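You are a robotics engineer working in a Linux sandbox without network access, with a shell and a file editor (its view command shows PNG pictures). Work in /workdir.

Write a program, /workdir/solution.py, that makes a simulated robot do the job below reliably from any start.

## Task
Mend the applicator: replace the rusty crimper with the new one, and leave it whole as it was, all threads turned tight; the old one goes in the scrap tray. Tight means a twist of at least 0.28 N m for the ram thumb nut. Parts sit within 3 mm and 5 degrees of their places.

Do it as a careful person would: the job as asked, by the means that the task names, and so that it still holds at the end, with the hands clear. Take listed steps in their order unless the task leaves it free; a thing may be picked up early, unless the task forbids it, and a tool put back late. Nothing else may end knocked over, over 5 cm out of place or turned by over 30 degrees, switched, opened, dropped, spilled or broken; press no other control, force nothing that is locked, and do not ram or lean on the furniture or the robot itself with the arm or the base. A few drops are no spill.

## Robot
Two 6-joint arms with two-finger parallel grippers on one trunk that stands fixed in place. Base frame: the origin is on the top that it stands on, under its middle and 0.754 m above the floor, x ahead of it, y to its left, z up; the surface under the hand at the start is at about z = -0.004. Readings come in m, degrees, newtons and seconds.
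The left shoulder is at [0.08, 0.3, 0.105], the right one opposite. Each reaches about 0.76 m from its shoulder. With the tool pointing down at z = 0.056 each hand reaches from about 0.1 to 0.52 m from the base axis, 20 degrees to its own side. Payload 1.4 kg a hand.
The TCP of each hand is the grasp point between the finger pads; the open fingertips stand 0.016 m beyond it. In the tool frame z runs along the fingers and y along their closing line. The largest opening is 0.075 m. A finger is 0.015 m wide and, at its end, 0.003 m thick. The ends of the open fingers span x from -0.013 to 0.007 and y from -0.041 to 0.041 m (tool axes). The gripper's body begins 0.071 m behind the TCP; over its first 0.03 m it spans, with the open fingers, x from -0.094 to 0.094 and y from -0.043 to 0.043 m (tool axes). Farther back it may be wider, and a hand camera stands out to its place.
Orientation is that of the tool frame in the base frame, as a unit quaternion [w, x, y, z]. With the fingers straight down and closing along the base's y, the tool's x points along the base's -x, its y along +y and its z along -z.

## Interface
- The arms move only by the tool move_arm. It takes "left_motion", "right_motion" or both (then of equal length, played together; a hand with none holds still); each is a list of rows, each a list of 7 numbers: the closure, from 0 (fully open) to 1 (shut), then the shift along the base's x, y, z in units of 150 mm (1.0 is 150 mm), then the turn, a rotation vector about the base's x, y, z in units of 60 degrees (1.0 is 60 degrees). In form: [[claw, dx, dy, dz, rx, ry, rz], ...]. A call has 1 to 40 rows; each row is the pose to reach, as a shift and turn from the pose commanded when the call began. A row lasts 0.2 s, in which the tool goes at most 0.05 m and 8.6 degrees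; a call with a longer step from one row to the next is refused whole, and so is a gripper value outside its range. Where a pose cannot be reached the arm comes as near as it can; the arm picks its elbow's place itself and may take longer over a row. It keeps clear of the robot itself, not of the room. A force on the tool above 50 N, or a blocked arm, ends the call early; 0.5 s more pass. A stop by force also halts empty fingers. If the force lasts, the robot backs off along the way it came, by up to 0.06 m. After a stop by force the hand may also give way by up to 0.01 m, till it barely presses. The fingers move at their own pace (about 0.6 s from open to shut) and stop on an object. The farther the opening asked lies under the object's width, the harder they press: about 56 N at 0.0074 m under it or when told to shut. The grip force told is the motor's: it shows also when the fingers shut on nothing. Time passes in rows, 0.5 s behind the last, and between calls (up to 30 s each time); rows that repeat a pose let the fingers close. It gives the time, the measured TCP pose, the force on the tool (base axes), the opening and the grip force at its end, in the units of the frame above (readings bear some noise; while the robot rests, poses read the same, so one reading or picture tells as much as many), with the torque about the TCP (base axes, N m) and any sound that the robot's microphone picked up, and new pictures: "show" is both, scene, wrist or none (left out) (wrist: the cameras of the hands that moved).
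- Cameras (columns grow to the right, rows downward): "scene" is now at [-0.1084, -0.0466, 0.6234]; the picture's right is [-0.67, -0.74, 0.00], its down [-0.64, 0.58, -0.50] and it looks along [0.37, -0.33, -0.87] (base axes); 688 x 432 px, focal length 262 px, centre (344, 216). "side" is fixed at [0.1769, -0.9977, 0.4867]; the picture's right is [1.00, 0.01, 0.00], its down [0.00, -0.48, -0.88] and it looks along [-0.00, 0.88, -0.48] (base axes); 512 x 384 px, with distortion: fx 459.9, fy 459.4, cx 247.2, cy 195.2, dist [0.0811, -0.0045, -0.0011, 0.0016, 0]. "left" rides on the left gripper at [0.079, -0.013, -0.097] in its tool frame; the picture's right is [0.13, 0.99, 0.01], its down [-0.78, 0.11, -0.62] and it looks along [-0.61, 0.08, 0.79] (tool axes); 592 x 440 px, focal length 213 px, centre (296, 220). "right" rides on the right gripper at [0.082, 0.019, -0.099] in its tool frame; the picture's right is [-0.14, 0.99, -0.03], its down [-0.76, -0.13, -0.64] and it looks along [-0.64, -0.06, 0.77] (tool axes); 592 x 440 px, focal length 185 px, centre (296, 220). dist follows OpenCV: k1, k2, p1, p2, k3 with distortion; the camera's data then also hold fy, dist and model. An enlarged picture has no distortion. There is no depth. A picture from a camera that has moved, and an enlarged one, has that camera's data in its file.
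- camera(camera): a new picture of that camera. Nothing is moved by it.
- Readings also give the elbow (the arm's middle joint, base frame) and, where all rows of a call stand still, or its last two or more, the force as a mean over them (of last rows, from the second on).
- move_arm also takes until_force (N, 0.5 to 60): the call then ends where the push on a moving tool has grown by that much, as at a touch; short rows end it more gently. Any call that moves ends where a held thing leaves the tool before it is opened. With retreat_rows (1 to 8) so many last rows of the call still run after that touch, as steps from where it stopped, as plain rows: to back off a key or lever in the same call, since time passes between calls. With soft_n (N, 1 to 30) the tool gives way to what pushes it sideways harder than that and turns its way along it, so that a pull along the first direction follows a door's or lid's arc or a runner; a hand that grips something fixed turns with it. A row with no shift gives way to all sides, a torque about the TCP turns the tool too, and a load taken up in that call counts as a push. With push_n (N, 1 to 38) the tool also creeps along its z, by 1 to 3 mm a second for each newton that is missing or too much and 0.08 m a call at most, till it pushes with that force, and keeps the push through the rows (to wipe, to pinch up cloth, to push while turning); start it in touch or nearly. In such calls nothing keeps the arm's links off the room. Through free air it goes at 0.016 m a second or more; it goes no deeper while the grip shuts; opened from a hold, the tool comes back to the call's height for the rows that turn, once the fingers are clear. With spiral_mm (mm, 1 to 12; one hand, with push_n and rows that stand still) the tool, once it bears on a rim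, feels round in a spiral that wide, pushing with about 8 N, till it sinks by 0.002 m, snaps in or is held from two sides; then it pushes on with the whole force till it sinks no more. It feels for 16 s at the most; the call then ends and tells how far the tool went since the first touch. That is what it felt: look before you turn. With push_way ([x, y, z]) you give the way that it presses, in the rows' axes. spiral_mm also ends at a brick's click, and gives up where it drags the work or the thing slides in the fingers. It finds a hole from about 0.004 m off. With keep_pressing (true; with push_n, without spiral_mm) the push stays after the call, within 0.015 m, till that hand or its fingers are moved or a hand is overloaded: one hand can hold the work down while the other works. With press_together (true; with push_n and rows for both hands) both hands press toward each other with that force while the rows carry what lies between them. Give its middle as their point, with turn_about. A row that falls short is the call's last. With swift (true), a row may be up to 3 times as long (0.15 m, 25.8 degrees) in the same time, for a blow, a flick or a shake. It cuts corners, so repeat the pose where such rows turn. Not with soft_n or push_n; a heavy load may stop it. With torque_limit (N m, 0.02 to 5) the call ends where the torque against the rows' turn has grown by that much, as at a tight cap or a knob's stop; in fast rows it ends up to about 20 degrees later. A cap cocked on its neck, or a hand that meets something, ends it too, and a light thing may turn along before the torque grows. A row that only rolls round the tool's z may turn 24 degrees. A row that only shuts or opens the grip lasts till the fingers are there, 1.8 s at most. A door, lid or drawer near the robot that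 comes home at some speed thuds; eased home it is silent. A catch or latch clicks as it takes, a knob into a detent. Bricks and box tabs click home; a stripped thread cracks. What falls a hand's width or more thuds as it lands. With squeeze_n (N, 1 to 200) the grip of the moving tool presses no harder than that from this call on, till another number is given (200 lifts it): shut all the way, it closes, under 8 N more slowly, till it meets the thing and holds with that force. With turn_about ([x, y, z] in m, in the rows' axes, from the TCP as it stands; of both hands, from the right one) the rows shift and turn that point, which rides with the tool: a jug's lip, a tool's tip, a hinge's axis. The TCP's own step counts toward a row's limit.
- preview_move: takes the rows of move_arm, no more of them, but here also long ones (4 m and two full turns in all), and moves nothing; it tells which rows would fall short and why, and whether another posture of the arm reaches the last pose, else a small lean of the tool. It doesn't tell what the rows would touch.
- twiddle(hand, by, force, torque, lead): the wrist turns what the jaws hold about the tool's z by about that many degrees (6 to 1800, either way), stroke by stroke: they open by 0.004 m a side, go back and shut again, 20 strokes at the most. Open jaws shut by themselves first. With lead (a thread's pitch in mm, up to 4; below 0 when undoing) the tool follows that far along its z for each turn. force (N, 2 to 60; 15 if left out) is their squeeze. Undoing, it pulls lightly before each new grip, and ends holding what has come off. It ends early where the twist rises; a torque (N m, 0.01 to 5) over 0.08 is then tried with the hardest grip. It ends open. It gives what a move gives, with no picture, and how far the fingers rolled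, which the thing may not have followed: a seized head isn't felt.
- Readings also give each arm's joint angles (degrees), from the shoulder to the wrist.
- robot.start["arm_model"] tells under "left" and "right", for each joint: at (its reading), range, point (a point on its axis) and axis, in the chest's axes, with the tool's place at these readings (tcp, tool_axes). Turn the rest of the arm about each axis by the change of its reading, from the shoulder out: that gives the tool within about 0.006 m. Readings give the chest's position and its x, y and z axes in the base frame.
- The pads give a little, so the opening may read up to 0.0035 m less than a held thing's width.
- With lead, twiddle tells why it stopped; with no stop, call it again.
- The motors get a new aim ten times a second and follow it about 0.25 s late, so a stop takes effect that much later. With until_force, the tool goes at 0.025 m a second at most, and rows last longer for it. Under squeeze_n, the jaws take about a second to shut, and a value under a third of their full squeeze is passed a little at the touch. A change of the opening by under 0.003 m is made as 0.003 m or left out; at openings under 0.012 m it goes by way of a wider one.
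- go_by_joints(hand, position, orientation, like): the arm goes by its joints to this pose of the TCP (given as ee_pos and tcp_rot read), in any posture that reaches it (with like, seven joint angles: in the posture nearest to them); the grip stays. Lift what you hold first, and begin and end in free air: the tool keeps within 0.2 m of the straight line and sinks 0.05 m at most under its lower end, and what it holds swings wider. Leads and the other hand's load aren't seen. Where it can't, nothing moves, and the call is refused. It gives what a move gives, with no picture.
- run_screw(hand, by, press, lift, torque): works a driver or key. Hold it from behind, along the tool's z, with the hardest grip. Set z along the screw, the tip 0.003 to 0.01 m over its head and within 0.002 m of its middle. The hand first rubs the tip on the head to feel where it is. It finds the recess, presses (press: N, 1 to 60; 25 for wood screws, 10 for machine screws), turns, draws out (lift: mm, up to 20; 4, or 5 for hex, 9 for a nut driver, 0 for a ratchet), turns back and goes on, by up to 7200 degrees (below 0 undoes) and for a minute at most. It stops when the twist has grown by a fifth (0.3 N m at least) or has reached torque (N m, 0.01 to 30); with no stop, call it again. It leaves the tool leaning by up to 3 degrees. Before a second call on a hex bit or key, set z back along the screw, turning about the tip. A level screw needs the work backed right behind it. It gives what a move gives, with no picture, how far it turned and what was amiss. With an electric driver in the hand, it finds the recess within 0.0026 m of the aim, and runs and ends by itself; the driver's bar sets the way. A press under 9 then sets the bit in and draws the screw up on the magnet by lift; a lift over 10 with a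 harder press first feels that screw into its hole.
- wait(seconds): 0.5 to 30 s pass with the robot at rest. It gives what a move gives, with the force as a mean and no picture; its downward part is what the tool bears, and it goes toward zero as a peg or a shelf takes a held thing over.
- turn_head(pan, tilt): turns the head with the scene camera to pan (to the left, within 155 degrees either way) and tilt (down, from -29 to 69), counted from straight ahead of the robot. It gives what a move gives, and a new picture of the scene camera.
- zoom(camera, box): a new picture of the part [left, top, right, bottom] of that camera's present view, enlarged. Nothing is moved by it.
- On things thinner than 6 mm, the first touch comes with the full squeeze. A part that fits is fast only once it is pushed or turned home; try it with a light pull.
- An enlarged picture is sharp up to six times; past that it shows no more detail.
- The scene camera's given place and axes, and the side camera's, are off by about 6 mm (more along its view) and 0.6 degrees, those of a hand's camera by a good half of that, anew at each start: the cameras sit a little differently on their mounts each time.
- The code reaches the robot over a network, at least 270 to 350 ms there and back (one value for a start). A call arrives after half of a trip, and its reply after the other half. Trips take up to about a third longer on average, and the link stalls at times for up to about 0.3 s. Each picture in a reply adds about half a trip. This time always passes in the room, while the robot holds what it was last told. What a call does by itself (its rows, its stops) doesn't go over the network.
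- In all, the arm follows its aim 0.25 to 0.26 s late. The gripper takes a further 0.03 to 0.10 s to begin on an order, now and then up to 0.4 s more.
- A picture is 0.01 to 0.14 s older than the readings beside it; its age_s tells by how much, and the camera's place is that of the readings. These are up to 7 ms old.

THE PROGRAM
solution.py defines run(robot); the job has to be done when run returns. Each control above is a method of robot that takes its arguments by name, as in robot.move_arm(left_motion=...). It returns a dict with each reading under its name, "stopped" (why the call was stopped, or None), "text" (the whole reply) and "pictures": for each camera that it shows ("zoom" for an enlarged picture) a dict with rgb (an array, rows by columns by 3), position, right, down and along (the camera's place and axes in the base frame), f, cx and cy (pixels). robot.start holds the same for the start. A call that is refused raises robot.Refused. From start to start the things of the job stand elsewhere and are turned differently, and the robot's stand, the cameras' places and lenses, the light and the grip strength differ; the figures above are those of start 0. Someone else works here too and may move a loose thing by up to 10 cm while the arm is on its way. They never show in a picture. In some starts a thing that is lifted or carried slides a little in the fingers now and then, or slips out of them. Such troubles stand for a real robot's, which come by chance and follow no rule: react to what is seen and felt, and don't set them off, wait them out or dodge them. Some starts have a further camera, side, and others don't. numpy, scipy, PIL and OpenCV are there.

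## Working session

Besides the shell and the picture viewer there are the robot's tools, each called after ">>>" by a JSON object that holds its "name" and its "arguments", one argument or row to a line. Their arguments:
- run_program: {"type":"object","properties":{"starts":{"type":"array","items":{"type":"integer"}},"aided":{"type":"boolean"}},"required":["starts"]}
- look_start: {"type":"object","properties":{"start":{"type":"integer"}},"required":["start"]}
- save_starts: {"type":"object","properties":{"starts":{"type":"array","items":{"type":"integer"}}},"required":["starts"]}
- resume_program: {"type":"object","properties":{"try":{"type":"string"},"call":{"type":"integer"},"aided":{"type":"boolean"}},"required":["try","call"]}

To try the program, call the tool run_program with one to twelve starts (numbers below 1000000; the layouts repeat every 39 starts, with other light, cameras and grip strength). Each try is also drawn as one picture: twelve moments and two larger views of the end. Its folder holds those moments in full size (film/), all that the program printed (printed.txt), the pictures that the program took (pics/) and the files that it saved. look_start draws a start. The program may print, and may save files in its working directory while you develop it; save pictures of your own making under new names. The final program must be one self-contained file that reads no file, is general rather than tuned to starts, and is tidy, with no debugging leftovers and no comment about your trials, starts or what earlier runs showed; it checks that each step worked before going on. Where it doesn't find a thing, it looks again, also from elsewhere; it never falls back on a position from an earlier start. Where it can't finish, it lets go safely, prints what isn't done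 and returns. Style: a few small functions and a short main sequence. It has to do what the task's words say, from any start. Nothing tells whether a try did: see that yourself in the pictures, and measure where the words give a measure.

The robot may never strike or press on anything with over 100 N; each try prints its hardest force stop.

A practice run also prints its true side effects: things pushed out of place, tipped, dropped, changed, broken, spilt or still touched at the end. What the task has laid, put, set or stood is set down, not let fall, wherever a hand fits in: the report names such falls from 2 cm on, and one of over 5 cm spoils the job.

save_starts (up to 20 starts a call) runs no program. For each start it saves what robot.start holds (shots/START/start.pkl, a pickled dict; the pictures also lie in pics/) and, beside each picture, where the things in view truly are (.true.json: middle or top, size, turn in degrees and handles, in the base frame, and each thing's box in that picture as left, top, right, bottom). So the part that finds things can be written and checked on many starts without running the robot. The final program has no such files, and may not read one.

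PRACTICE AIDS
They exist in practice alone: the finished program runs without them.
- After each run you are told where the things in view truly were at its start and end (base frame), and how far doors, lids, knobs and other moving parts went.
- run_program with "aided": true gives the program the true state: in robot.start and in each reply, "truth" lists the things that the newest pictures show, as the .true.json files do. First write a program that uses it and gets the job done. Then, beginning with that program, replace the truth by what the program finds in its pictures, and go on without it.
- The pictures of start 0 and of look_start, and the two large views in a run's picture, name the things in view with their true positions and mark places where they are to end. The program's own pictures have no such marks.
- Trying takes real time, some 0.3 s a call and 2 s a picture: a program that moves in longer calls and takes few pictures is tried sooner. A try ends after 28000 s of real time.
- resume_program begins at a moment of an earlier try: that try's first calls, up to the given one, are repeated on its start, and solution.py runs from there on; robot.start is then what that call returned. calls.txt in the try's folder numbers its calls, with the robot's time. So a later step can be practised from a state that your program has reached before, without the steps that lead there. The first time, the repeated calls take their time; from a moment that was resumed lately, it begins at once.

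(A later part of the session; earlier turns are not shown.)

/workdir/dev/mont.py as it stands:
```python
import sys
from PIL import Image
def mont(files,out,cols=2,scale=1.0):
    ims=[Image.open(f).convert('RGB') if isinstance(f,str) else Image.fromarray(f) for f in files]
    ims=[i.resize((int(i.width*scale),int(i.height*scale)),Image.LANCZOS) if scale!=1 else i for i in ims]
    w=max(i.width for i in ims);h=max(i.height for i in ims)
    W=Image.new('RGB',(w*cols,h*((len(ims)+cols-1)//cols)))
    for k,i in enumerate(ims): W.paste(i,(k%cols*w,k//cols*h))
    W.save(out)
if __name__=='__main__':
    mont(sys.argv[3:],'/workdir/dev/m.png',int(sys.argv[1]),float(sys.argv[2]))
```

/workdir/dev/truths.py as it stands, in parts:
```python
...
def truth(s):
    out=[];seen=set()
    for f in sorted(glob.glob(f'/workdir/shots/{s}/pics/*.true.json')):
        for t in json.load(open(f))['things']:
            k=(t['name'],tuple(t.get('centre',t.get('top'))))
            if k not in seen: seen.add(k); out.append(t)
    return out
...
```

```bash
cd /workdir && sed -n 420,996p dev/sol.py
```

```text
                break
        if norm(miss[:3]) > 3:
            raise Trouble("the hand did not get to its place")

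    def grip(self, opening):
        self.opening = float(opening)
        self.follow([self.aim] * 2)

    def look(self, solids=None, margin=10, box=None):
        """A picture of the hand's camera, enlarged to just show these solids."""
        whole = Picture(self.lens, self.hand @ self.mount, [])
        if solids is not None:
            uv = np.clip(whole.pixels(np.vstack(solids)), 0, whole.size)
            half = whole.size / 2 * np.clip(((np.ptp(uv, axis=0) + 2 * margin) / whole.size).max(), .25, .95)
            middle = np.clip((uv.min(0) + uv.max(0)) / 2, half, whole.size - half)
            box = np.r_[middle - half, middle + half] / np.tile(whole.size, 2)
        if box is None:
            data = self.robot.camera(camera=self.side)["pictures"][self.side]
        else:
            box = [int(v) for v in box * np.tile(whole.size, 2)]
            data = self.robot.zoom(camera=self.side, box=box)["pictures"]["zoom"]
        hand = self.corrected(camera_pose(data) @ inv(self.told_mount), self.joints)
        return Picture(data, hand @ self.mount, [moved(hand, s) for s in finger_shape(self.gap).solids + self.load])

    def polar(self, T):
        """Bearing and distance of a pose from the arm's foot."""
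        x, y, _ = T[:3, 3] - self.foot
        return np.degrees(np.arctan2(y, x)), np.hypot(x, y)

    def lookout(self, bearing, distance, height=150, lean=0):
        """A pose from which the camera looks outward over the bench."""
        return level(self.foot, bearing) @ pose((distance, 0, height), (0, -lean, 0)) @ pointing_down((0, 0, 0), 180)


# ---------------------------------------------------------------- calibration

def measure_mount(arm):
    """Find how the camera truly sits on the hand, from the fingers at two openings."""
    seen = []
    for opening in (22, 75):
        arm.grip(opening)
        fingers = finger_shape(opening)
        picture = arm.look([moved(arm.hand, fingers.edges[fingers.edges[:, 2] > -35, :3])])
        picture.camera, picture.screens = arm.told_mount, []
        guesses = [pose((x, y, 0)) for x in (-4, 0, 4) for y in (-4, 0, 4)]
        match = best_of(picture.fit(fingers, g, [4, 4, 4, .3, .3, .3], 4) for g in guesses)
        if match.support < .6:
            return False
        seen.append(match)
    info = sum(m.info for m in seen) + np.diag(1 / np.square([4, 4, 4, .25, .25, .25]))
    error = np.linalg.solve(info, sum(m.info @ as_step(m.pose) for m in seen))
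    arm.mount = inv(step(error)) @ arm.told_mount
    return True


def spot_body(picture, scale, around, radius, yaws):
    """The applicator in a picture whose camera may be some degrees off."""
    body, stack = sized(BODY, scale), sized(STACK, scale)

    def fit(guess, reach):
        return picture.fit(body, guess, [20, 20, 20, 4, 4, 4], reach, [moved(guess, s) for s in stack.solids])

    rough = [fit(g, reach) for g in picture.candidates(body, around, radius, yaws, 2.5, 8) for reach in (6, 14)]
    return best_of(fit(m.pose, 4) for m in rough)


def adjust(arm, views):
    """Fit the arm's errors and the applicator's pose and size to all views of it."""
    first = views[0][0] @ arm.mount @ views[0][2]
    spread = np.r_[.3, .7, .7, 3, 3, 3, [.7] * 3, [.2] * 3, 50, 50, 20, 10, .06]

    def apply(x):
        arm.offsets, arm.flange = x[:6], step(x[6:12])
        return level(first[:3, 3] * [1, 1, 0] + x[12:15], heading(first) + x[15]), 1 + x[16]

    def misses(x):
        body, scale = apply(x)
        rows = []
        for told, joints, seen in views:
            seen = pose(seen[:3, 3] * (scale - 1)) @ seen
            found = arm.corrected(told, joints) @ arm.mount @ seen
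            rows.append(as_step(inv(body) @ found) / [.5, .4, .4, .2, .2, .2])
        return np.r_[np.ravel(rows), x / spread]

    return apply(least_squares(misses, np.zeros(17), x_scale=spread, loss="soft_l1", f_scale=2).x)


def find_applicator(robot):
    """The arm that has the applicator before it, and a first view of that."""
    sides = ["left", "right"][::1 if robot.start["head pan, tilt"][0] > 0 else -1]
    arms = [Arm(robot, side) for side in sides]
    for bearing, distance in ((0, 170), (30, 190), (-30, 190), (0, 240), (0, 130)):
        for arm in arms:
            arm.follow(arm.route(arm.lookout(bearing, distance)))
            picture = arm.look()
            match = spot_body(picture, 1, arm.foot + [220, 0, 0], 230, range(0, 360, 4))
            if match.support > .65:
                return arm, picture, match
    raise Trouble("the applicator was not found")


def calibrate(arm, picture, match):
    """Look at the applicator from all round; gives its pose and size, and corrects the arm."""
    def view(scale):
        seen = inv(picture.camera) @ match.pose
        seen[:3, 3] /= scale
        return picture.told @ inv(arm.told_mount), arm.joints, seen

    views = [view(1)]
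    body, scale = adjust(arm, views)
    mounted = False
    for out, aside, height, roll in ((0, 0, 150, 0), (0, 0, 120, 50), (0, 0, 115, 95), (-20, -90, 125, 70),
                                     (45, 0, 140, 0), (-45, 0, 115, 0), (0, 0, 145, -50), (0, 0, 115, -95),
                                     (-20, 100, 125, -70)):
        bearing, distance = arm.polar(body)
        place = (max(distance + out, 125), aside, body[2, 3] + height)
        arm.follow(arm.route(level(arm.foot, bearing) @ pointing_down(place, 180 + roll)))
        mounted = mounted or measure_mount(arm)
        picture = arm.look([moved(body, s * scale) for s in BODY.solids], 25 if len(views) < 4 else 10)
        match = spot_body(picture, scale, body[:3, 3], 40, heading(body) + np.arange(-9, 10, 3))
        if match.support > .75:
            views.append(view(scale))
            body, scale = adjust(arm, views)
    if len(views) < 6 or not mounted:
        raise Trouble("the applicator could not be measured")
    return adjust(arm, views[1:])


# ---------------------------------------------------------------- the parts

class Part:
    """A part of the applicator: its looks, its place in it, and where it was last seen."""

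    def __init__(self, name, shape, scale, home, hues=None):
        self.name, self.shape, self.hues = name, sized(shape, scale), hues
        self.home, self.pose, self.mounted = pose(np.multiply(home, scale)), None, False
        self.is_nut = shape is NUT
        self.yaws = [0] if self.is_nut else range(-90, 90 if shape is SPACER or shape is CLAMP else 270, 5)
        self.reach, half, self.height = self.shape.solids[0].max(0)
        self.width = 2 * half

    def solids(self, at=None):
        return [moved(self.pose if at is None else at, s) for s in self.shape.solids]

    def holds(self):
        """Upright poses of the hand that holds the part by its middle, in the part's frame."""
        tips, yaws = (6, (180, 0, 270, 225, 315)) if self.is_nut else (1.5, (180, 0))
        return [pointing_down((0, 0, tips + FINGERTIP), yaw) for yaw in yaws]

    def leaning_holds(self):
        """Holds for a part that lies where an upright hand does not get to, the plainest first."""
        ways = product([0] if self.is_nut else (0, 25, -26), (0, 15, -15, 30, -30, 38, -38), (0, 10, -10, 20, -20))
        ways = sorted(ways, key=lambda way: np.abs(way) @ [.5, 1, 4])
        return [pose((x, 0, abs(lean) / 20), (aside, 0, 0)) @ pose(turn=(0, lean, 0)) @ hold
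                for x, lean, aside in ways for hold in self.holds()]

    def has_colour(self, picture, at):
        spots = [(x, y, self.height) for x in np.linspace(-.5, .5, 9) * self.reach for y in (-6, 6)]
        colour = np.median(picture.colours(picture.pixels(moved(at, spots))[None]), axis=1, keepdims=True)
        hue, saturation, _ = cv2.cvtColor(colour, cv2.COLOR_RGB2HSV)[0, 0]
        return saturation < .35 if self.hues is None else saturation > .3 and self.hues[0] < hue < self.hues[1]


def spot_tray(picture, z):
    """The pose of the red tray's floor, if all of the tray is in the picture."""
    frame, grid = pose((*picture.camera[:2, 3], z + TRAY_RIM)), np.arange(-450, 450, 2.)
    image, valid = picture.from_above(frame, grid)
    hue, saturation, _ = cv2.split(cv2.cvtColor(image, cv2.COLOR_RGB2HSV))
    red = (valid & (abs(hue - 180) > 165) & (saturation > .52)).astype("u1")
    red = cv2.morphologyEx(cv2.medianBlur(red, 3), cv2.MORPH_CLOSE, np.ones((25, 25)))
    for outline in cv2.findContours(red, cv2.RETR_EXTERNAL, cv2.CHAIN_APPROX_SIMPLE)[0]:
        middle, (a, b), angle = cv2.minAreaRect(grid[outline].astype("f4"))
        if 125 < max(a, b) < 200 and 72 < min(a, b) < 130:
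            return frame @ level((*middle, TRAY_FLOOR - TRAY_RIM), angle + 90 * (b > a))
    return None


def bare_table(picture, frame, grid):
    """Where a picture shows nothing but the table, on a grid in a frame's plane."""
    image, valid = picture.from_above(frame, grid)
    smooth = valid & (np.max(edge_maps(image), axis=0) < .35)
    tint = cv2.blur(image / (image.sum(2, keepdims=True) + 1), (3, 3))
    near = np.hypot(*np.meshgrid(grid, grid)) < 200
    return smooth & (norm(tint - np.median(tint[smooth & near], axis=0), axis=2) < .04)


# ---------------------------------------------------------------- the bench

class Bench:
    """What the arm knows of the bench, and how it finds, takes and sets down parts there."""
    # How uncertain a part's pose is, along and about its axes.
    LYING, ON_TABLE, IN_HAND = [8, 8, 8, .3, .3, 8], [8, 8, .5, .3, .3, 8], [3, .7, .7, .7, 1.5, 1.5]

    def __init__(self, arm, body, scale):
        self.arm, self.body, self.scale = arm, body, scale
        self.nuts = [Part("thumb nut", NUT, scale, (x, 0, SEAT + 4 * THICK)) for x in (STUD_X, -STUD_X)]
        self.plates = [Part("clamp plate", CLAMP, scale, (0, 0, SEAT + 3 * THICK)),
                       Part("outer punch", PUNCH, scale, (0, 0, SEAT + 2 * THICK)),
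                       Part("blue spacer", SPACER, scale, (0, 0, SEAT + THICK), (190, 250))]
        self.rusty = Part("rusty crimper", CRIMPER, scale, (0, 0, SEAT), (5, 32))
        self.new = Part("new crimper", CRIMPER, scale, (0, 0, SEAT), (32, 70))
        self.parts = [*self.nuts, *self.plates, self.rusty, self.new]
        for part in self.parts[:-1]:
            part.pose, part.mounted = body @ part.home, True
        self.held = self.hold = self.tray = None

    def fixed(self, shape):
        return [moved(self.body, s * self.scale) for s in shape.solids]

    def floor(self, at):
        """The height at which the hand and its load pass over everything."""
        distance = apart(at, self.body) - (self.held.reach if self.held else 40)
        return self.body[2, 3] + 32 + self.scale * np.interp(distance, [55, 120], [80, 42])

    def travel(self, hand):
        self.arm.follow(self.arm.route(hand, self.floor))
        self.check_load()

    def lookouts(self, near):
        """Poses from which all within reach is seen, those for the surroundings of near first."""
        poses = [self.arm.lookout(bearing, 190) for bearing in (-90, -45, 0, 45, 90)]
        poses += [self.arm.lookout(bearing, 260, 210, 15) for bearing in (-80, -50, -17, 17, 50, 80)]
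        return sorted(poses, key=lambda hand: apart(hand @ pose((0, 0, hand[2, 3])), near))

    def survey(self, name, near, spotter):
        """Look from one place after another till the spotter makes out the thing in a picture."""
        for hand in self.lookouts(near):
            self.travel(hand)
            if not self.held and self.arm.opening < 75:
                self.arm.grip(75)
            for left in (.2, 0, .4):
                found = spotter(self.arm.look(box=np.array([left, 0, left + .6, .6])))
                if found is not None:
                    return found
        raise Trouble(f"the {name} was not found")

    def spot(self, part, picture, around, radius, cell):
        """The best match for a part that lies about, where no other part is known to lie."""
        others = [p for p in self.parts if p is not part and p.pose is not None]
        screens = self.fixed(STUDS) + [s for p in others if p.mounted for s in p.solids()]
        yaws = np.add(part.yaws, heading(self.body if part.pose is None else part.pose))
        guesses = [guess for dz in (-5, 5) for guess in
                   picture.candidates(part.shape, np.add(around, (0, 0, dz)), radius, yaws, cell)]
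        matches = [picture.fit(part.shape, g, self.LYING, n * cell, screens) for g in guesses for n in (2, 4)]
        best = best_of(m for m in matches if part.has_colour(picture, m.pose)
                       and all(norm(difference(m.pose, p.pose)[:3]) > 12 for p in others))
        if best.support and best.pose[2, 3] - self.body[2, 3] < 5 and part.is_nut:
            guess = level((*best.pose[:2, 3], self.body[2, 3]), heading(best.pose))
            return picture.fit(part.shape, guess, self.ON_TABLE, 5, screens)
        return best

    def sight(self, part, at):
        """The pose of a part, if an enlarged picture shows it at about this one."""
        match = self.spot(part, self.arm.look(part.solids(at), 25), at[:3, 3], 40, 1.2)
        return match.pose if match.support > .65 else None

    def find(self, part):
        def spotter(picture):
            match = self.spot(part, picture, [*self.arm.hand[:2, 3], self.body[2, 3] + 6], 280, 1.8)
            return self.sight(part, match.pose) if match.support > .45 else None

        near = self.body @ pose((180, 0, 0)) if part.pose is None else part.pose
        part.pose = self.survey(part.name, near, spotter)

    def find_tray(self):
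        near = self.body @ pose((-230, 0, 0)) if self.tray is None else self.tray
        self.tray = self.survey("scrap tray", near, lambda picture: spot_tray(picture, self.body[2, 3]))

    def free_place(self, part):
        """A pose on the bare table, near the applicator, with room for a part and the fingers."""
        bearing, distance = self.arm.polar(self.body)
        grid = np.arange(-350, 350, 2.)
        x, y = np.meshgrid(grid, grid)
        out = norm(moved(self.body, np.dstack([x, y, 0 * x]))[..., :2] - self.arm.foot[:2], axis=2)
        back, ahead = (0, 0) if part.is_nut else (7, int(part.reach - 20) // 2)
        for hand in [self.arm.lookout(bearing, distance + 75)] + self.lookouts(self.body):
            self.travel(hand)
            if not self.held:
                self.arm.grip(75)
            bare = bare_table(self.arm.look(), self.body, grid) & ((abs(y) > 48) | (abs(x + 10) > 120))
            room = cv2.distanceTransform(bare.astype("u1"), cv2.DIST_L2, 5) * 2
            room = cv2.erode(room, np.ones((1, back + ahead + 1)), anchor=(back, 0))
            cost = np.where((room > 32) & (out > 170) & (out < 340), np.hypot(x, y), np.inf)
            for cell in np.argsort(cost, axis=None)[:300:60]:
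                place = self.body @ pose((x.flat[cell], y.flat[cell], 0))
                if cost.flat[cell] < np.inf and self.can_handle(place, self.hold if self.held else part.holds()[0]):
                    return place
        raise Trouble(f"no free place was found for the {part.name}")

    def can_handle(self, at, hold):
        return self.arm.reaches([raised(at @ hold, 45), raised(at @ hold, -4)])

    def choose_hold(self, holds, *places):
        """The first of these holds with which a part can be handled at all these places."""
        return next((hold for hold in holds if all(self.can_handle(at, hold) for at in places)), None)

    def check_load(self):
        part = self.held
        if part and not -3.5 < self.arm.gap - part.width < 2.5:
            part.pose = part.pose if part.mounted else level(self.arm.hand[:3, 3] * [1, 1, 0], heading(part.pose))
            self.let_go()
            raise Trouble(f"the {part.name} is not between the fingers")

    def close_on(self, part, hold):
        self.arm.grip(0)
        self.held, self.hold, self.arm.load = part, hold, part.solids(inv(hold))
        self.check_load()

    def let_go(self):
        self.arm.grip(self.held.width + 14)
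        self.held, self.arm.load = None, []

    def measure_hold(self):
        """See how the part sits between the fingers."""
        part, hand = self.held, self.arm.hand
        guess, self.arm.load = hand @ inv(self.hold), []
        picture = self.arm.look(part.solids(guess), 40 if part.is_nut else 15)
        match = best_of(picture.fit(part.shape, guess, self.IN_HAND, reach) for reach in (2, 4, 8))
        if match.support > .5:
            self.hold = inv(match.pose) @ hand
        self.arm.load = part.solids(inv(self.hold))
        return match.support > .5

    def take(self, part, holds):
        """Grasp a part by the first of these holds that is within reach."""
        arm = self.arm
        for _ in range(4):
            hold = self.choose_hold(holds, part.pose)
            if hold is None:
                raise Trouble(f"the {part.name} is out of reach")
            self.travel(raised(part.pose @ hold, 30))
            arm.grip(part.width + 14)
            expected = part.pose
            seen = expected if part.mounted else self.sight(part, expected)
            if seen is None:
                self.find(part)
                continue
            part.pose = seen
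            if norm(difference(seen, expected)) < 12:
                arm.slide(raised(seen @ hold, 14))
                arm.slide(raised(seen @ hold, 2))
                arm.settle(seen @ hold)
                self.close_on(part, inv(seen) @ arm.hand)
                return
        raise Trouble(f"the {part.name} could not be grasped")

    def set_down(self, place):
        """Lower the held part till it bears, let it go and see that it lies there."""
        arm, part = self.arm, self.held
        hand = place @ self.hold
        self.travel(raised(hand, 14))
        arrived = arm.slide(raised(hand, -3), 4)
        self.check_load()
        if not arrived or difference(arm.hand, hand)[2] > 6:
            raise Trouble(f"something is in the way of the {part.name}")
        self.let_go()
        arm.slide(raised(hand, 30), 12)
        seen = self.sight(part, place)
        part.pose = place if seen is None else seen
        if seen is None:
            raise Trouble(f"the {part.name} does not lie where it was put")


# ---------------------------------------------------------------- the job

class Repair(Bench):
    """The steps of the repair. Each can be begun anew after a mishap."""
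    SEATED, TIGHT = .42, .6    # N m: the twist that tells a nut has come down, and the final one

    def see_body(self):
        """The applicator's pose as the camera sees it from here."""
        picture = self.arm.look(self.fixed(BODY))
        match = picture.fit(sized(BODY, self.scale), self.body, [1, 1, 1, .3, .3, .3], 3, self.fixed(STACK))
        return level(match.pose[:3, 3], heading(match.pose)) if match.support > .75 else self.body

    def over_studs(self, part, by):
        """How far above its seat a part is when it clears the studs by so much."""
        return STUD_TOP * self.scale + by - part.home[2, 3]

    def rise_of(self, part):
        """How far above its seat the camera sees a part on the studs; None if it is not there."""
        seat = self.see_body() @ part.home
        picture = self.arm.look(part.solids(seat), 25)
        screens = self.fixed(STUDS) + [s for n in self.nuts if n.mounted and n is not part for s in n.solids()]
        match = best_of(picture.fit(part.shape, raised(seat, z), [.5, .5, 4, .5, .5, 1], 2, screens)
                        for z in np.arange(0, self.over_studs(part, 0), 3))
        return match.pose[2, 3] - seat[2, 3] if match.support > .5 else None

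    def lift_off(self, part):
        """Draw the held part straight up off the studs."""
        hand, top = self.arm.hand, self.over_studs(part, 10)
        self.arm.slide(raised(hand, top), 5)
        self.check_load()
        if self.arm.hand[2, 3] < hand[2, 3] + top - 7:
            self.arm.slide(hand)
            self.let_go()
            raise Trouble(f"the {part.name} does not come off")
        part.mounted = False

    def lower_on(self, part, depth):
        """Lead the held part onto the studs, down to so far above its seat."""
        arm, top = self.arm, self.over_studs(part, 0)
        self.travel(raised(self.body @ part.home @ self.hold, top + 10))
        for nudge in ((0, 0), (0, 0), (1.5, 0), (-1.5, 0)):
            if not self.measure_hold() or tilt(self.hold) > 12:
                break
            hand = self.see_body() @ part.home @ pose((*nudge, 0)) @ self.hold
            arm.settle(raised(hand, top + 4), .7)
            arm.slide(raised(hand, top - 7), 2)
            self.check_load()
            if arm.hand[2, 3] < hand[2, 3] + top - 3.5:
                arm.slide(raised(hand, depth - 3), 4)
                self.check_load()
                if arm.hand[2, 3] < hand[2, 3] + depth + 3:
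                    part.pose, part.mounted = self.body @ part.home, True
                    return
            else:    # it stands on the studs' tips, which tells how high it sits in the fingers
                self.hold = raised(self.hold, arm.hand[2, 3] - hand[2, 3] - top)
            arm.slide(raised(self.body @ part.home @ self.hold, top + 8))
            self.check_load()
        self.set_down(self.free_place(part))
        raise Trouble(f"the {part.name} did not go onto the studs")

    def stroke(self, nut, rise, span):
        """Poses of the hand round a nut on its stud, anticlockwise for a span above zero."""
        seat = self.body @ nut.home
        place = seat[:3, 3] + nut.holds()[0][:3, 3] + [0, 0, rise]
        return [pointing_down(place, self.arm.polar(seat)[0] + 180 + a) for a in np.linspace(-span, span, 11) / 2]

    def widest_stroke(self, nut):
        for span in (230, 190, 140, 90):
            if self.arm.reaches(self.stroke(nut, -3, span)):
                return span
        raise Trouble("there is no room to turn the thumb nut")

    def turn(self, hands, pace=8, **options):
        """Turn the hand through these poses; gives by how many turns it got on."""
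        arm = self.arm
        arm.follow([arm.aim_for(hand) for hand in hands], turn=pace, swift=pace > 8, **options)
        middle = heading(hands[len(hands) // 2]) - 180
        return abs((heading(arm.hand) - middle) % 360 - (heading(hands[0]) - middle) % 360) / 360

    def grip_anew(self, nut, hands):
        """Let go of a nut on its stud, and take it again at the beginning of this stroke."""
        self.let_go()
        here = int(np.argmin([norm(difference(hand, self.arm.hand)) for hand in hands]))
        self.turn(hands[here::-1], 24)
        self.arm.settle(hands[0], 1.2)
        self.close_on(nut, self.hold)

    def unscrew(self, nut):
        """Undo a nut stroke by stroke, till a light pull lifts it."""
        arm, span, turns = self.arm, self.widest_stroke(nut), 0
        hands = self.stroke(nut, 0, span)
        self.travel(raised(hands[0], 28))
        arm.grip(nut.width + 14)
        arm.settle(raised(hands[0], 20), 2)
        arm.settle(hands[0], 1.2)
        self.close_on(nut, nut.holds()[0])
        for _ in range(int((THREAD / PITCH + 3) * 360 / span)):
            turns += self.turn(hands)
            if turns > 2:
                self.hold = inv(raised(self.body @ nut.home, THREAD)) @ arm.hand
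                before = arm.hand
                arm.slide(raised(before, 11))
                self.check_load()
                if arm.hand[2, 3] > before[2, 3] + 7:
                    arm.slide(raised(before, 25))
                    nut.mounted = False
                    return self.check_load()
                arm.slide(before)
            hands = self.stroke(nut, min(turns * PITCH, THREAD), span)
            self.grip_anew(nut, hands)
        self.let_go()
        raise Trouble("the thumb nut does not come off")

    def screw_down(self, nut):
        """Run the held nut down its stud and turn it tight."""
        arm, span, turns = self.arm, self.widest_stroke(nut), 0
        hands = [self.body @ nut.home @ level((0, 0, THREAD - 3), -a) @ self.hold for a in range(0, 91, 15)]
        for _ in range(int((THREAD / PITCH + 3) * 360 / span)):
            turns += self.turn(hands, torque_limit=self.SEATED)
            seated = arm.reply["stopped"]
            hands = self.stroke(nut, max(THREAD - turns * PITCH, 0), -span)
            self.grip_anew(nut, hands)
            if seated:
                turns += self.turn(hands[:3], 1.5, torque_limit=self.TIGHT)
                if "torque" in (arm.reply["stopped"] or ""):
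                    return True
                hands = hands[2:]
        return False

    def pick_up(self, part, goal=None):
        """Get a part into the hand, so that it can be brought to the goal."""
        if self.held is part:
            return
        if part.mounted and part.is_nut:
            return self.unscrew(part)
        holds = [hold for hold in part.holds() if goal is None or self.can_handle(goal, hold)]
        if not part.mounted and self.choose_hold(holds, part.pose) is None:
            self.take(part, part.leaning_holds())
            self.set_down(self.free_place(part))
        self.take(part, holds)
        if part.mounted:
            self.lift_off(part)

    def lay_aside(self, part):
        place = self.free_place(part)
        self.pick_up(part, place)
        if part.is_nut:
            self.hold = level((0, 0, 0), 180 - heading(self.hold)) @ self.hold
        self.set_down(place)

    def scrap(self, part):
        """Lay a part into the scrap tray."""
        def places():
            return [self.tray @ level((0, 0, 0), yaw) @ pose((-17 * self.scale, 0, 0)) for yaw in (0, 180)]

        self.pick_up(part)
        self.find_tray()
        place = next((p for p in places() if self.can_handle(p, self.hold)), None)
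        if place is None:
            raise Trouble("the scrap tray is out of reach")
        self.set_down(place)

    def mount(self, part):
        """Put a part back on the studs, a nut turned tight, and see that it sits on its seat."""
        self.pick_up(part, self.body @ part.home)
        if part.is_nut:
            yaw = self.arm.polar(self.body @ part.home)[0] + 225 - heading(self.body)
            self.hold = level((0, 0, 0), yaw - heading(self.hold)) @ self.hold
        self.lower_on(part, THREAD * part.is_nut)
        tight = not part.is_nut or self.screw_down(part)
        self.let_go()
        self.arm.slide(raised(self.arm.hand, 28), 12)
        rise = self.rise_of(part)
        if not tight or rise is None or rise > 2:
            raise Trouble(f"the {part.name} is not home")

    def withdraw(self):
        """Put down what is still held, and take the hand out of the way."""
        if self.held and not self.held.mounted:
            with suppress(Trouble):
                persist(lambda: self.held and self.set_down(self.free_place(self.held)))
        if self.held:
            self.let_go()
        self.travel(self.arm.lookout(self.arm.polar(self.body)[0] + 45, 200, 160))


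def persist(action, *things):
    """Do a step, and begin it anew if it goes wrong."""
    for left in range(4, -1, -1):
        try:
            return action(*things)
        except Trouble as trouble:
            if not left:
                raise
            print(f"Trying again: {trouble}.")


def run(robot):
    job = None
    try:
        arm, picture, match = find_applicator(robot)
        job = Repair(arm, *calibrate(arm, picture, match))
        job.find(job.new)
        job.find_tray()
        for part in job.nuts + job.plates:
            persist(job.lay_aside, part)
        persist(job.scrap, job.rusty)
        for part in [job.new] + job.plates[::-1] + job.nuts:
            persist(job.mount, part)
        print("The applicator is mended.")
    except Trouble as trouble:
        print(f"The repair is not finished: {trouble}.")
    if job:
        job.withdraw()
```

```bash
cd /workdir && cat dev/whole.py && cat dev/wrap.py && cat dev/off.py && cat dev/cal2.py && cat dev/ed.py && cat dev/truths.py && ls runs dev
```

```text
import sys; sys.path.insert(0,'/workdir/dev')
import wrap
def run(robot): wrap.whole(robot)
import sys,pickle,time,functools; sys.path.insert(0,'/workdir/dev')
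import numpy as np, cv2, sol
from sol import *
from lab import Rec,things
np.set_printoptions(precision=1,suppress=True,linewidth=220)
TAG=[''];LOG=open('trace.txt','w',buffering=1);R=[None];DEPTH=[0];T0=time.time()
def log(*a): print(f'{R[0].n-1:4d}'+'  '*DEPTH[0],*a,file=LOG)
_look=Arm.look
def look(self,*a,**k):
    p=_look(self,*a,**k); p.n=self.robot.n-1
    with open('looks.pkl','ab') as f: pickle.dump(dict(n=p.n,camera=p.camera,screens=p.screens,hand=p.camera@inv(self.mount),tag=TAG[0]),f)
    return p
Arm.look=look
def keep(arm,name,**more):
    d=dict(arm.__dict__);d.pop('robot');d['lens']=dict(d['lens']);d['reply']={k:v for k,v in d['reply'].items() if k!='pictures'};pickle.dump((d,more),open(name+'.pkl','wb'))
def back(robot,f):
    R[0]=robot
    d,more=pickle.load(open(f,'rb'));arm=Arm.__new__(Arm);arm.__dict__.update(d);arm.robot=robot;return arm,more
def keepjob(job):
    d=dict(job.__dict__);d.pop('arm');keep(job.arm,f'job{R[0].n-1}',**d)
def backjob(robot,f):
    arm,d=back(robot,f);job=Repair.__new__(Repair);job.__dict__.update(d);job.arm=arm;return job
def brief(r): return ' | '.join(l for l in r['text'].split('\n') if not l.startswith(('left_','right_','chest','head','clock','left joints','right joints')))
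def state(arm,ref=None): return f"{'' if ref is None else difference(arm.hand,ref)} F{arm.read('force')} Tz{arm.read('ft_torque')[2]} gap{arm.gap:.1f}"
def say(arm,tag,ref=None): print(tag,arm.robot.n-1,'t',arm.reply['clock'],state(arm,ref),brief(arm.reply))
def rel(s,T): return None if T is None else as_step(inv(s.body)@T)
def holdtxt(h): return f'{h[:3,3]} yaw {heading(h):.1f} tilt {tilt(h):.1f}'
def trace(cls,name,after=None,enter=False):
    if not hasattr(cls,name): return
    f=getattr(cls,name)
    @functools.wraps(f)
    def g(s,*a,**k):
        nm=name+' '+' '.join(x.name for x in a if isinstance(x,Part));old=TAG[0]
        if cls is not Arm and cls is not Picture: TAG[0]=nm
        if enter:
            if DEPTH[0]==0 and isinstance(s,Bench): keepjob(s)
            log('>',nm,'t',s.arm.reply['clock'],'real',int(time.time()-T0));DEPTH[0]+=1
        try: r=f(s,*a,**k)
        except Trouble as e: log('!!',nm,e);raise
        finally: DEPTH[0]-=enter;TAG[0]=old
        t=after and after(s,r,*a)
        if t: log(nm,t)
        return r
    setattr(cls,name,g)
FITS=[]
trace(Picture,'fit',lambda s,r,*a:FITS.append(r.support))
def top(n): return '%.2f'%max(FITS[-n:])
trace(Arm,'follow',lambda s,r,*a:brief(s.reply)[:200].strip())
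trace(Arm,'slide',lambda s,r,h,*a:state(s,h) if TAG[0].startswith(('lower_on','set_down','unscrew','lift_off','pull')) else None)
trace(Arm,'settle',lambda s,r,h,*a:state(s,h) if not TAG[0].startswith('grip_anew') else None)
trace(Bench,'spot',lambda s,r,p,pic,ar,rad,*a:f'r{rad} {r.support:.2f} {rel(s,r.pose)}')
trace(Bench,'find_tray',lambda s,r:str(rel(s,s.tray)),True)
trace(Bench,'free_place',lambda s,r,*a:str(rel(s,r)))
trace(Bench,'close_on',lambda s,r,*a:f'gap {s.arm.gap-a[0].width:.1f} {holdtxt(s.hold)}' if not TAG[0].startswith('grip_anew') else None)
trace(Bench,'measure_hold',lambda s,r,*a:f'{top(3)} {holdtxt(s.hold)}')
trace(Repair,'see_body',lambda s,r:f'{top(1)} {rel(s,r)}')
trace(Repair,'rise_of',lambda s,r,*a:f'{r and round(r,1)} '+' '.join('%.2f'%x for x in FITS[-int(np.ceil(s.over_studs(a[0],0)/3)):][:4]))
trace(Repair,'turn',lambda s,r,h,*a:f'{r:.2f} {state(s.arm,h[-1])}' if not TAG[0].startswith('grip_anew') else None)
trace(Repair,'grip_anew')
for n in('find','take','set_down'): trace(Bench,n,None,True)
for n in('lift_off','lower_on','unscrew','screw_down','lay_aside','scrap','mount','withdraw'): trace(Repair,n,None,True)
def begin(robot):
    R[0]=Rec(robot);return R[0]
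_cal=sol.calibrate
def cal(arm,*a):
    body,k=_cal(arm,*a);log(arm.side,'body',body[:3,3],round(heading(body),1),'k %.3f'%k,'off',arm.offsets);return body,k
sol.calibrate=cal
def whole(robot):
    import shutil;shutil.copy('/workdir/dev/sol.py','sol_used.py')
    sol.run(begin(robot));print('real',int(time.time()-T0))
"""offline helpers: load the looks of a run as sol.Picture objects"""
import sys,pickle,glob,json; sys.path.insert(0,'/workdir/dev')
import numpy as np, cv2, sol
from sol import *
from lab import load,rdpic,save
from mont import mont
np.set_printoptions(precision=2,suppress=True,linewidth=200)
def looks(d):
    d=sorted(glob.glob(f'/workdir/runs/{d}*'),key=len)[0]
    L=load(d); fs=[f for f in sorted(glob.glob(d+'/pics/*.png'),key=lambda f:int(f.split('/')[-1].split('_')[0])) if not f.split('/')[-1].startswith('000_')]
    by={};i=0
    for n,name,kw,r in L[1:]:
        for c in r['pictures']: by[n]=(fs[i],r['pictures'][c]); i+=1
    out=[]
    with open(d+'/looks.pkl','rb') as f:
        while True:
            try: q=pickle.load(f)
            except EOFError: break
            data=dict(by[q['n']][1]);data['rgb']=cv2.imread(by[q['n']][0])[:,:,::-1].copy()
            p=Picture(data,q['camera'],q['screens']);p.rgb=data['rgb'];p.tag=q['tag'];p.n=q['n'];p.hand=q['hand'];p.file=by[q['n']][0];out.append(p)
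    return out
def draw(p,pts,k=1,im=None,col=(0,255,0)):
    if im is None: im=cv2.resize(p.rgb,None,fx=k,fy=k,interpolation=cv2.INTER_CUBIC)
    for q in (p.pixels(np.asarray(pts,float))+.5)*k-.5:
        if abs(q).max()<1e4: cv2.circle(im,tuple(np.round(q).astype(int).tolist()),0 if k<2 else 1,col,-1)
    return im
def crop(p,im,pts,k,m=15,size=None):
    uv=(p.pixels(np.asarray(pts,float))+.5)*k
    a=np.clip(uv.min(0)-m*k,0,None).astype(int);b=(uv.max(0)+m*k).astype(int)
    c=im[a[1]:b[1],a[0]:b[0]]
    if size: s=size/max(c.shape[:2]); c=cv2.resize(c,None,fx=s,fy=s,interpolation=cv2.INTER_AREA)
    return c
def show(ims,cols=3,s=1): mont(ims,'/workdir/dev/m.png',cols,s)
from off import *
import sol
def getviews(run):
    d=sorted(glob.glob(f'/workdir/runs/{run}*'),key=len)[0]
    f=sorted(glob.glob(d+'/job*.pkl')+glob.glob(d+'/cal.pkl'),key=len)[0]
    a,m=pickle.load(open(f,'rb'));arm=Arm.__new__(Arm);arm.__dict__.update(a);body=m['body'];k=m.get('k') or m['scale']
    L=load(d);V=[]
    for p in looks(run):
        if p.tag!='': break
        M=spot_body(p,k,body[:3,3],40,heading(body)+np.arange(-9,10,3))
        if M.support<.75: continue
        j=[np.array(r[f'{arm.side}_joint angles'])[Arm.JOINTS] for n,_,_,r in L[:p.n+1] if f'{arm.side}_joint angles' in r][-1]
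        seen=inv(p.camera)@M.pose;seen[:3,3]/=k
        if V and abs(V[-1][1]-j).max()<1: V.pop()
        V.append((p.told@inv(arm.told_mount),j,seen))
    return arm,V[1:],L,d
def fit(arm,views,tilt=0,sag=0,j2=.7):
    first = views[0][0] @ arm.mount @ views[0][2]
    spread = np.r_[.3, j2, .7, 3, 3, 3, [.7] * 3, [.2] * 3, 50, 50, 20, 10, .06,[tilt+1e-4]*2,[sag+1e-4]*2]
    def apply(x):
        arm.offsets, arm.flange = x[:6], step(x[6:12]);arm.SAG=Arm.SAG+np.r_[0,x[19:21],0,0,0]/250
        arm.B=pose(arm.foot,(*x[17:19],0))@pose(-arm.foot)
        return level(first[:3, 3] * [1, 1, 0] + x[12:15], heading(first) + x[15]), 1 + x[16]
    def misses(x):
        body, scale = apply(x);rows = []
        for told, joints, seen in views:
            seen = pose(seen[:3, 3] * (scale - 1)) @ seen
            rows.append(as_step(inv(body) @ arm.B@arm.corrected(told, joints) @ arm.mount @ seen) / [.5, .4, .4, .2, .2, .2])
        return np.r_[np.ravel(rows), x / spread]
    r=least_squares(misses, np.zeros(21), x_scale=spread, loss="soft_l1", f_scale=2)
    return (*apply(r.x),r)
if __name__=='__main__':
  D={}
  for run in('016_start2','016_start0','016_start1','016_start17','014_start23','014_start37'):
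    arm,V,L,d=getviews(run);C=[]
    if run<'015': pass
    else:
        t=open(d+'/trace.txt').read().split('\n')
        for i,l in enumerate(t):
            if '> set_down' in l and 'slide' in t[i+1]:
                arm.reply=L[int(t[i+1].split()[0])][3];C.append((arm.told,arm.joints))
    D[run]=arm,V,C
  pickle.dump(D,open('cal2.pkl','wb'))
  for run,(arm,V,C) in D.items():
    for kw in({},dict(tilt=1.5),dict(tilt=1.5,j2=1.5),dict(tilt=1.5,sag=.5)):
        body,k,r=fit(arm,V,**kw)
        print(run[4:],len(V),'cost %.1f k %.3f'%(r.cost,k),r.x[1:6].round(1),r.x[17:].round(1),'contact z',np.array([(arm.B@arm.corrected(*c))[2,3]-body[2,3]-16.2 for c in C[2:]]).round(1))
class Ed:
    def __init__(s,f='/workdir/dev/sol.py'): s.f=f; s.s=open(f).read()
    def rep(s,a,b):
        assert s.s.count(a)==1,(s.s.count(a),a)
        s.s=s.s.replace(a,b)
    def span(s,a,b,new):
        i=s.s.index(a);j=s.s.index(b,i+1) if b else len(s.s);s.s=s.s[:i]+new+s.s[j:]
    def save(s): compile(s.s,s.f,'exec');open(s.f,'w').write(s.s)
import json,glob,pickle
def truth(s):
    out=[];seen=set()
    for f in sorted(glob.glob(f'/workdir/shots/{s}/pics/*.true.json')):
        for t in json.load(open(f))['things']:
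            k=(t['name'],tuple(t.get('centre',t.get('top'))))
            if k not in seen: seen.add(k); out.append(t)
    return out
if __name__=='__main__':
  for s in range(39):
    d=pickle.load(open(f'/workdir/shots/{s}/start.pkl','rb'))
    print('==',s,d['head pan, tilt'],d['left_ee_pos'],d['right_ee_pos'],[(c,p['f']) for c,p in d['pictures'].items()])
    for t in sorted(truth(s),key=lambda t:t['name']):
        if 'bin' in t['name'] or 'top' in t: continue
        print('   ',t['name'],t['centre'],t['size'],t['yaw'],t['tilt'],t['foot_top_z'])
dev:
__pycache__
ba0.pkl
ba0.py
ba1.py
base0.py
cal2.pkl
cal2.py
core0.py
ed.py
fing0.py
fing1.py
fric.py
kin0.py
kin1.py
lab.py
m.png
m_scene.png
m_side.png
mont.py
off.py
sol.py
sol_v1.py
t2.py
t3.py
t4.py
t5.py
t6.py
truths.py
v005.pkl
v005b.pkl
v005c.pkl
whole.py
wrap.py

runs:
003_start1
003_start4
003_start7
004_start1
005_start0
005_start4
005_start5
005_start7
006_start2
007_start2
008_start2
009_start2
010_start2
011_start17
012_start2
013_start2
014_start1
014_start17
014_start23
014_start37
015_start17
016_start0
016_start1
016_start17
016_start2
```

View /workdir/start0/pics/000_scene.png

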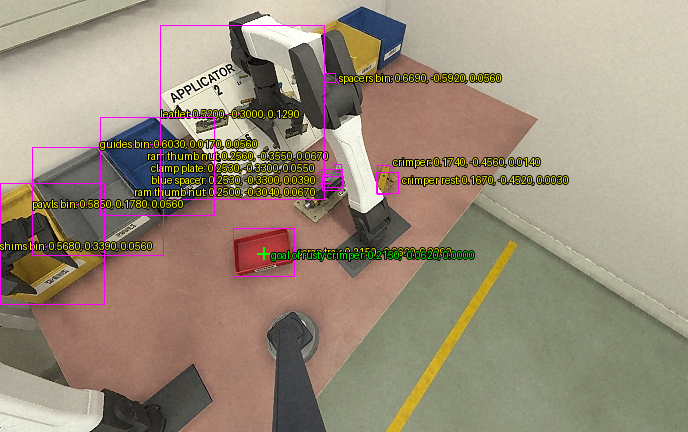

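```bash
cd /workdir && ls runs/016_start17 runs/016_start17/film && grep -v "stops so far" runs/016_start17/trace.txt | awk '$1>=228' | cut -c1-230 | head -90; cat dev/lab.py | head -60
```

```text
runs/016_start17:
calls.txt
film
film.png
job153.pkl
job173.pkl
job195.pkl
job214.pkl
job230.pkl
job26.pkl
job29.pkl
job299.pkl
job31.pkl
job317.pkl
job371.pkl
job535.pkl
job699.pkl
job99.pkl
log.pkl
looks.pkl
pics
printed.txt
sol_used.py
solution.py
trace.txt

runs/016_start17/film:
00_0s.png
01_28s.png
02_70s.png
03_96s.png
04_146s.png
05_190s.png
06_272s.png
07_341s.png
08_473s.png
09_589s.png
10_768s.png
11_839s.png
 229     slide  [ 0.  -0.   0.2 -0.1  0.1  0. ] F[-0.6 -0.5 -1.3] Tz-0.05 gap35.6
 230     spot rusty crimper r40 0.94 [-181.7   84.3    7.9   -0.2   -0.  -163.5]
 230 > mount new crimper t 575.1 real 361
 233   > take new crimper t 575.1 real 361
 254     spot new crimper r40 0.41 [ 84.3 -82.7  14.8   0.    0.  -26. ]
 254     > find new crimper t 590.2 real 371
 257       spot new crimper r280 1.00 [ 82.  -88.   12.8  -0.   -0.  -21.5]
 258       spot new crimper r40 0.91 [ 82.  -87.9  12.6  -0.   -0.1 -21.5]
 293     spot new crimper r40 0.97 [ 80.2 -88.5  13.2   0.    0.1 -21.1]
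 299     !! settle  the hand did not get to its place
 299     !! take new crimper the hand did not get to its place
 299   !! mount new crimper the hand did not get to its place
 299 > mount new crimper t 639.1 real 394
 302   > take new crimper t 639.1 real 395
 311     spot new crimper r40 0.91 [ 80.2 -86.7  13.1   0.    0.1 -20.7]
 317     !! settle  the hand did not get to its place
 317     !! take new crimper the hand did not get to its place
 317   !! mount new crimper the hand did not get to its place
 317 > mount new crimper t 663.2 real 407
 320   > take new crimper t 663.2 real 407
 363     spot new crimper r40 0.91 [ 83.1 -91.3  11.2  -0.1  -0.1 -21. ]
 369     settle  [ 0.2 -2.3 -0.4 -0.3 -0.1  0.2] F[0.7 1.5 3.8] Tz0.02 gap34.9
 371     !! close_on new crimper the new crimper is not between the fingers
 371     !! take new crimper the new crimper is not between the fingers
 371   !! mount new crimper the new crimper is not between the fingers
 371 > mount new crimper t 707.4 real 448
 373   > take new crimper t 707.4 real 449
 535     !! take new crimper the new crimper is out of reach
 535   !! mount new crimper the new crimper is out of reach
 535 > mount new crimper t 707.4 real 560
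 537   > take new crimper t 707.4 real 561
 699     !! take new crimper the new crimper is out of reach
 699   !! mount new crimper the new crimper is out of reach
 699 > withdraw  t 707.4 real 674
import numpy as np, pickle
from scipy.spatial.transform import Rotation as Rot
class Rec:
    """records all calls"""
    def __init__(s,robot,keep=True):
        s.__dict__['r']=robot; s.__dict__['f']=open('log.pkl','wb'); s.__dict__['n']=0
        s.dump('start',{},robot.start)
    def dump(s,name,kw,r):
        q=dict(r); q['pictures']={c:{a:b for a,b in p.items() if a!='rgb'} for c,p in r.get('pictures',{}).items()}
        pickle.dump((s.n,name,kw,q),s.f); s.f.flush(); s.__dict__['n']+=1
    def __getattr__(s,name):
        a=getattr(s.r,name)
        if name in('start','Refused'): return a
        def call(**kw):
            r=a(**kw); s.dump(name,kw,r); return r
        return call
def load(d):
    out=[]
    with open(d+'/log.pkl','rb') as f:
        while True:
            try: out.append(pickle.load(f))
            except EOFError: return out
def quat(q): return Rot.from_quat([q[1],q[2],q[3],q[0]]).as_matrix()
def down(psi):
    c,s=np.cos(np.radians(psi)),np.sin(np.radians(psi))
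    return np.array([[c,s,0],[s,-c,0],[0,0,-1.]])
def proj(p,X):
    d=np.array(X)-p['position']; z=d@p['along']
    return np.array([p['cx']+p['f']*(d@p['right'])/z,p['cy']+p['f']*(d@p['down'])/z])
def things(r):
    t=r['truth']; t=t['things'] if isinstance(t,dict) else t
    return t
class Arm:
    def __init__(s,robot,h): s.robot=robot; s.h=h; s.r=robot.start; s.claw=0
    @property
    def p(s): return np.array(s.r[s.h+'_ee_pos'])
    @property
    def R(s): return quat(s.r[s.h+'_tcp_rot'])
    def rel(s,d,w=(0,0,0),claw=None,step=.025,n=None,**kw):
        if claw is not None: s.claw=claw
        d=np.array(d,float);w=np.array(w,float)
        n=n or int(max(1,np.ceil(np.linalg.norm(d)/step),np.ceil(np.linalg.norm(w)/7)))
        rows=[[s.claw,*(d*(i+1)/n/.15),*(w*(i+1)/n/60)] for i in range(n)]
        s.r=s.robot.move_arm(**{s.h+'_motion':[[float(x) for x in r] for r in rows]},**kw); return s.r
    def to(s,p,R,it=1,**kw):
        for i in range(it):
            s.rel(np.array(p)-s.p,Rot.from_matrix(R@s.R.T).as_rotvec(degrees=True),**kw)
        return s.r
    def say(s,tag=''):
        h=s.h;r=s.r
        print(tag,r['clock'],r[h+'_ee_pos'],r[h+'_joint angles'],'F',r[h+'_force'],'T',r[h+'_ft_torque'],'gap',r[h+'_finger_gap'],r[h+'_grip_force'],r['stopped'] or '')
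    def zoom(s,uv,k):
        w,h=592,440
        u=np.clip(uv[0],w/k/2,w-w/k/2);v=np.clip(uv[1],h/k/2,h-h/k/2)
        return s.robot.zoom(camera=s.h,box=[int(u-w/k/2),int(v-h/k/2),int(u+w/k/2),int(v+h/k/2)])['pictures']['zoom']
    def pic(s): return s.robot.camera(camera=s.h)['pictures'][s.h]
import json,glob,cv2
def rdpic(f):
    p=json.load(open(f[:-4]+'.json'))
    for k in('position','right','down','along'): p[k]=np.array(p[k])
```

View /workdir/runs/016_start17/film.png

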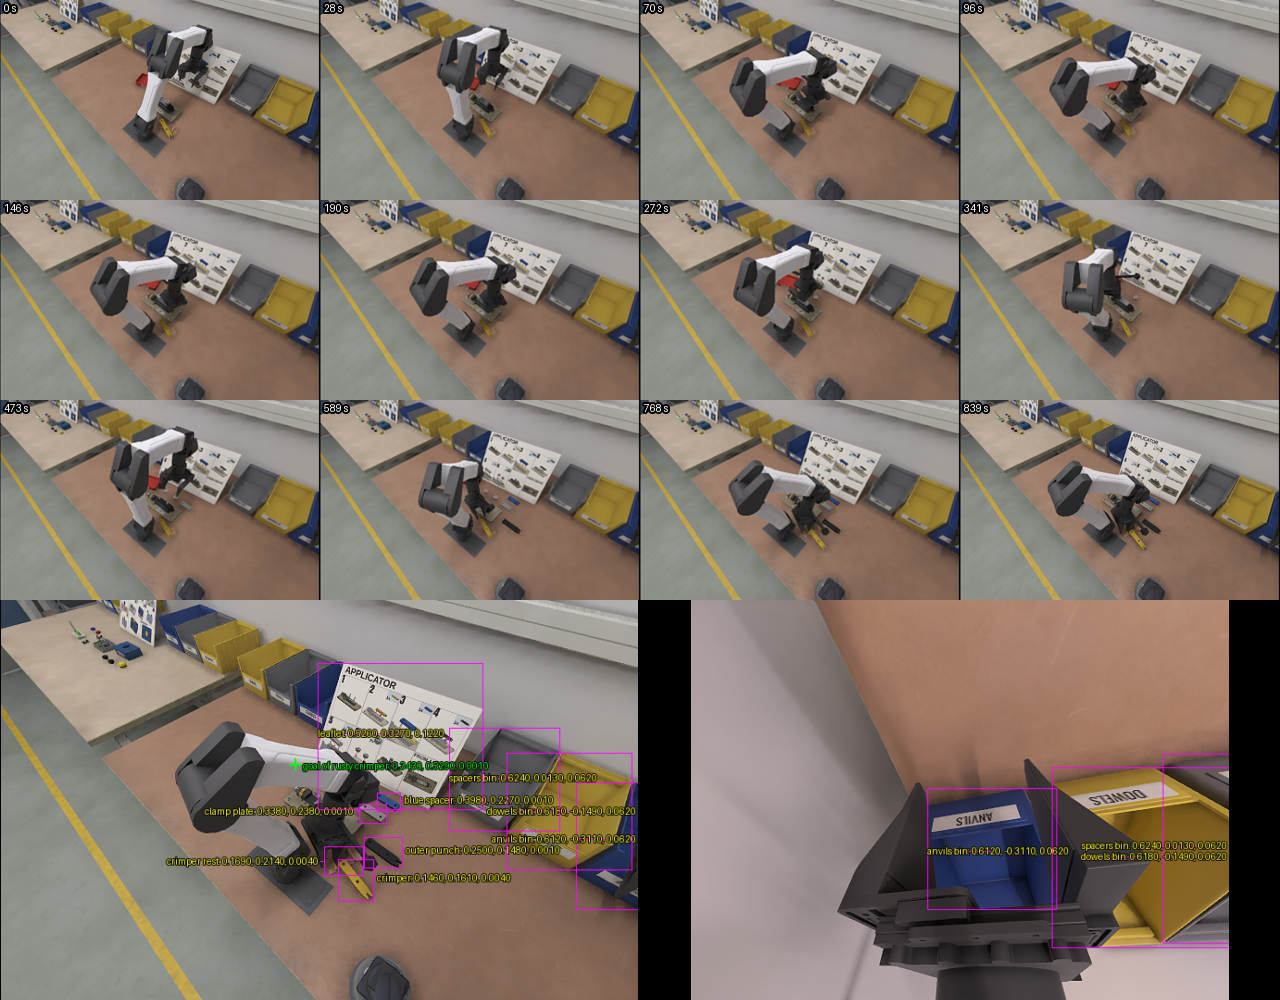

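```bash
cd /workdir/dev && cat > t7.py <<'E'
from off import *
from truths import truth
import pickle
# crimper in the frame of the arm foot, per layout
for s in range(39):
    T=truth(s);g=lambda n:[t for t in T if t['name']==n]
    c=g('crimper');cl=g('clamp plate');r=g('crimper rest');tr=g('scrap tray')
    if not c or not cl: print(s,'missing',[t['name'] for t in T]);continue
    c,cl=c[0],cl[0];side=np.sign(cl['centre'][1]);foot=np.array([60,300*side])
    def pol(t): 
        v=np.array(t['centre'][:2])*1000-foot;return f'r{np.hypot(*v):4.0f} b{np.degrees(np.arctan2(v[1],v[0])):5.0f}'
    other=np.array(c['centre'][:2])*1000-foot*[1,-1]
    print(s,'L' if side>0 else 'R','app',pol(cl),'| crimper',pol(c),'yaw %.0f'%c['yaw'],'other arm r%.0f'%np.hypot(*other),'| tray',pol(tr[0]) if tr else None)
E
python t7.py
```

```text
Traceback (most recent call last):
  File "/workdir/dev/t7.py", line 13, in <module>
    print(s,'L' if side>0 else 'R','app',pol(cl),'| crimper',pol(c),'yaw %.0f'%c['yaw'],'other arm r%.0f'%np.hypot(*other),'| tray',pol(tr[0]) if tr else None)
                                                                                                                                    ~~~^^^^^^^
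  File "/workdir/dev/t7.py", line 11, in pol
    v=np.array(t['centre'][:2])*1000-foot;return f'r{np.hypot(*v):4.0f} b{np.degrees(np.arctan2(v[1],v[0])):5.0f}'
               ~^^^^^^^^^^
KeyError: 'centre'
```

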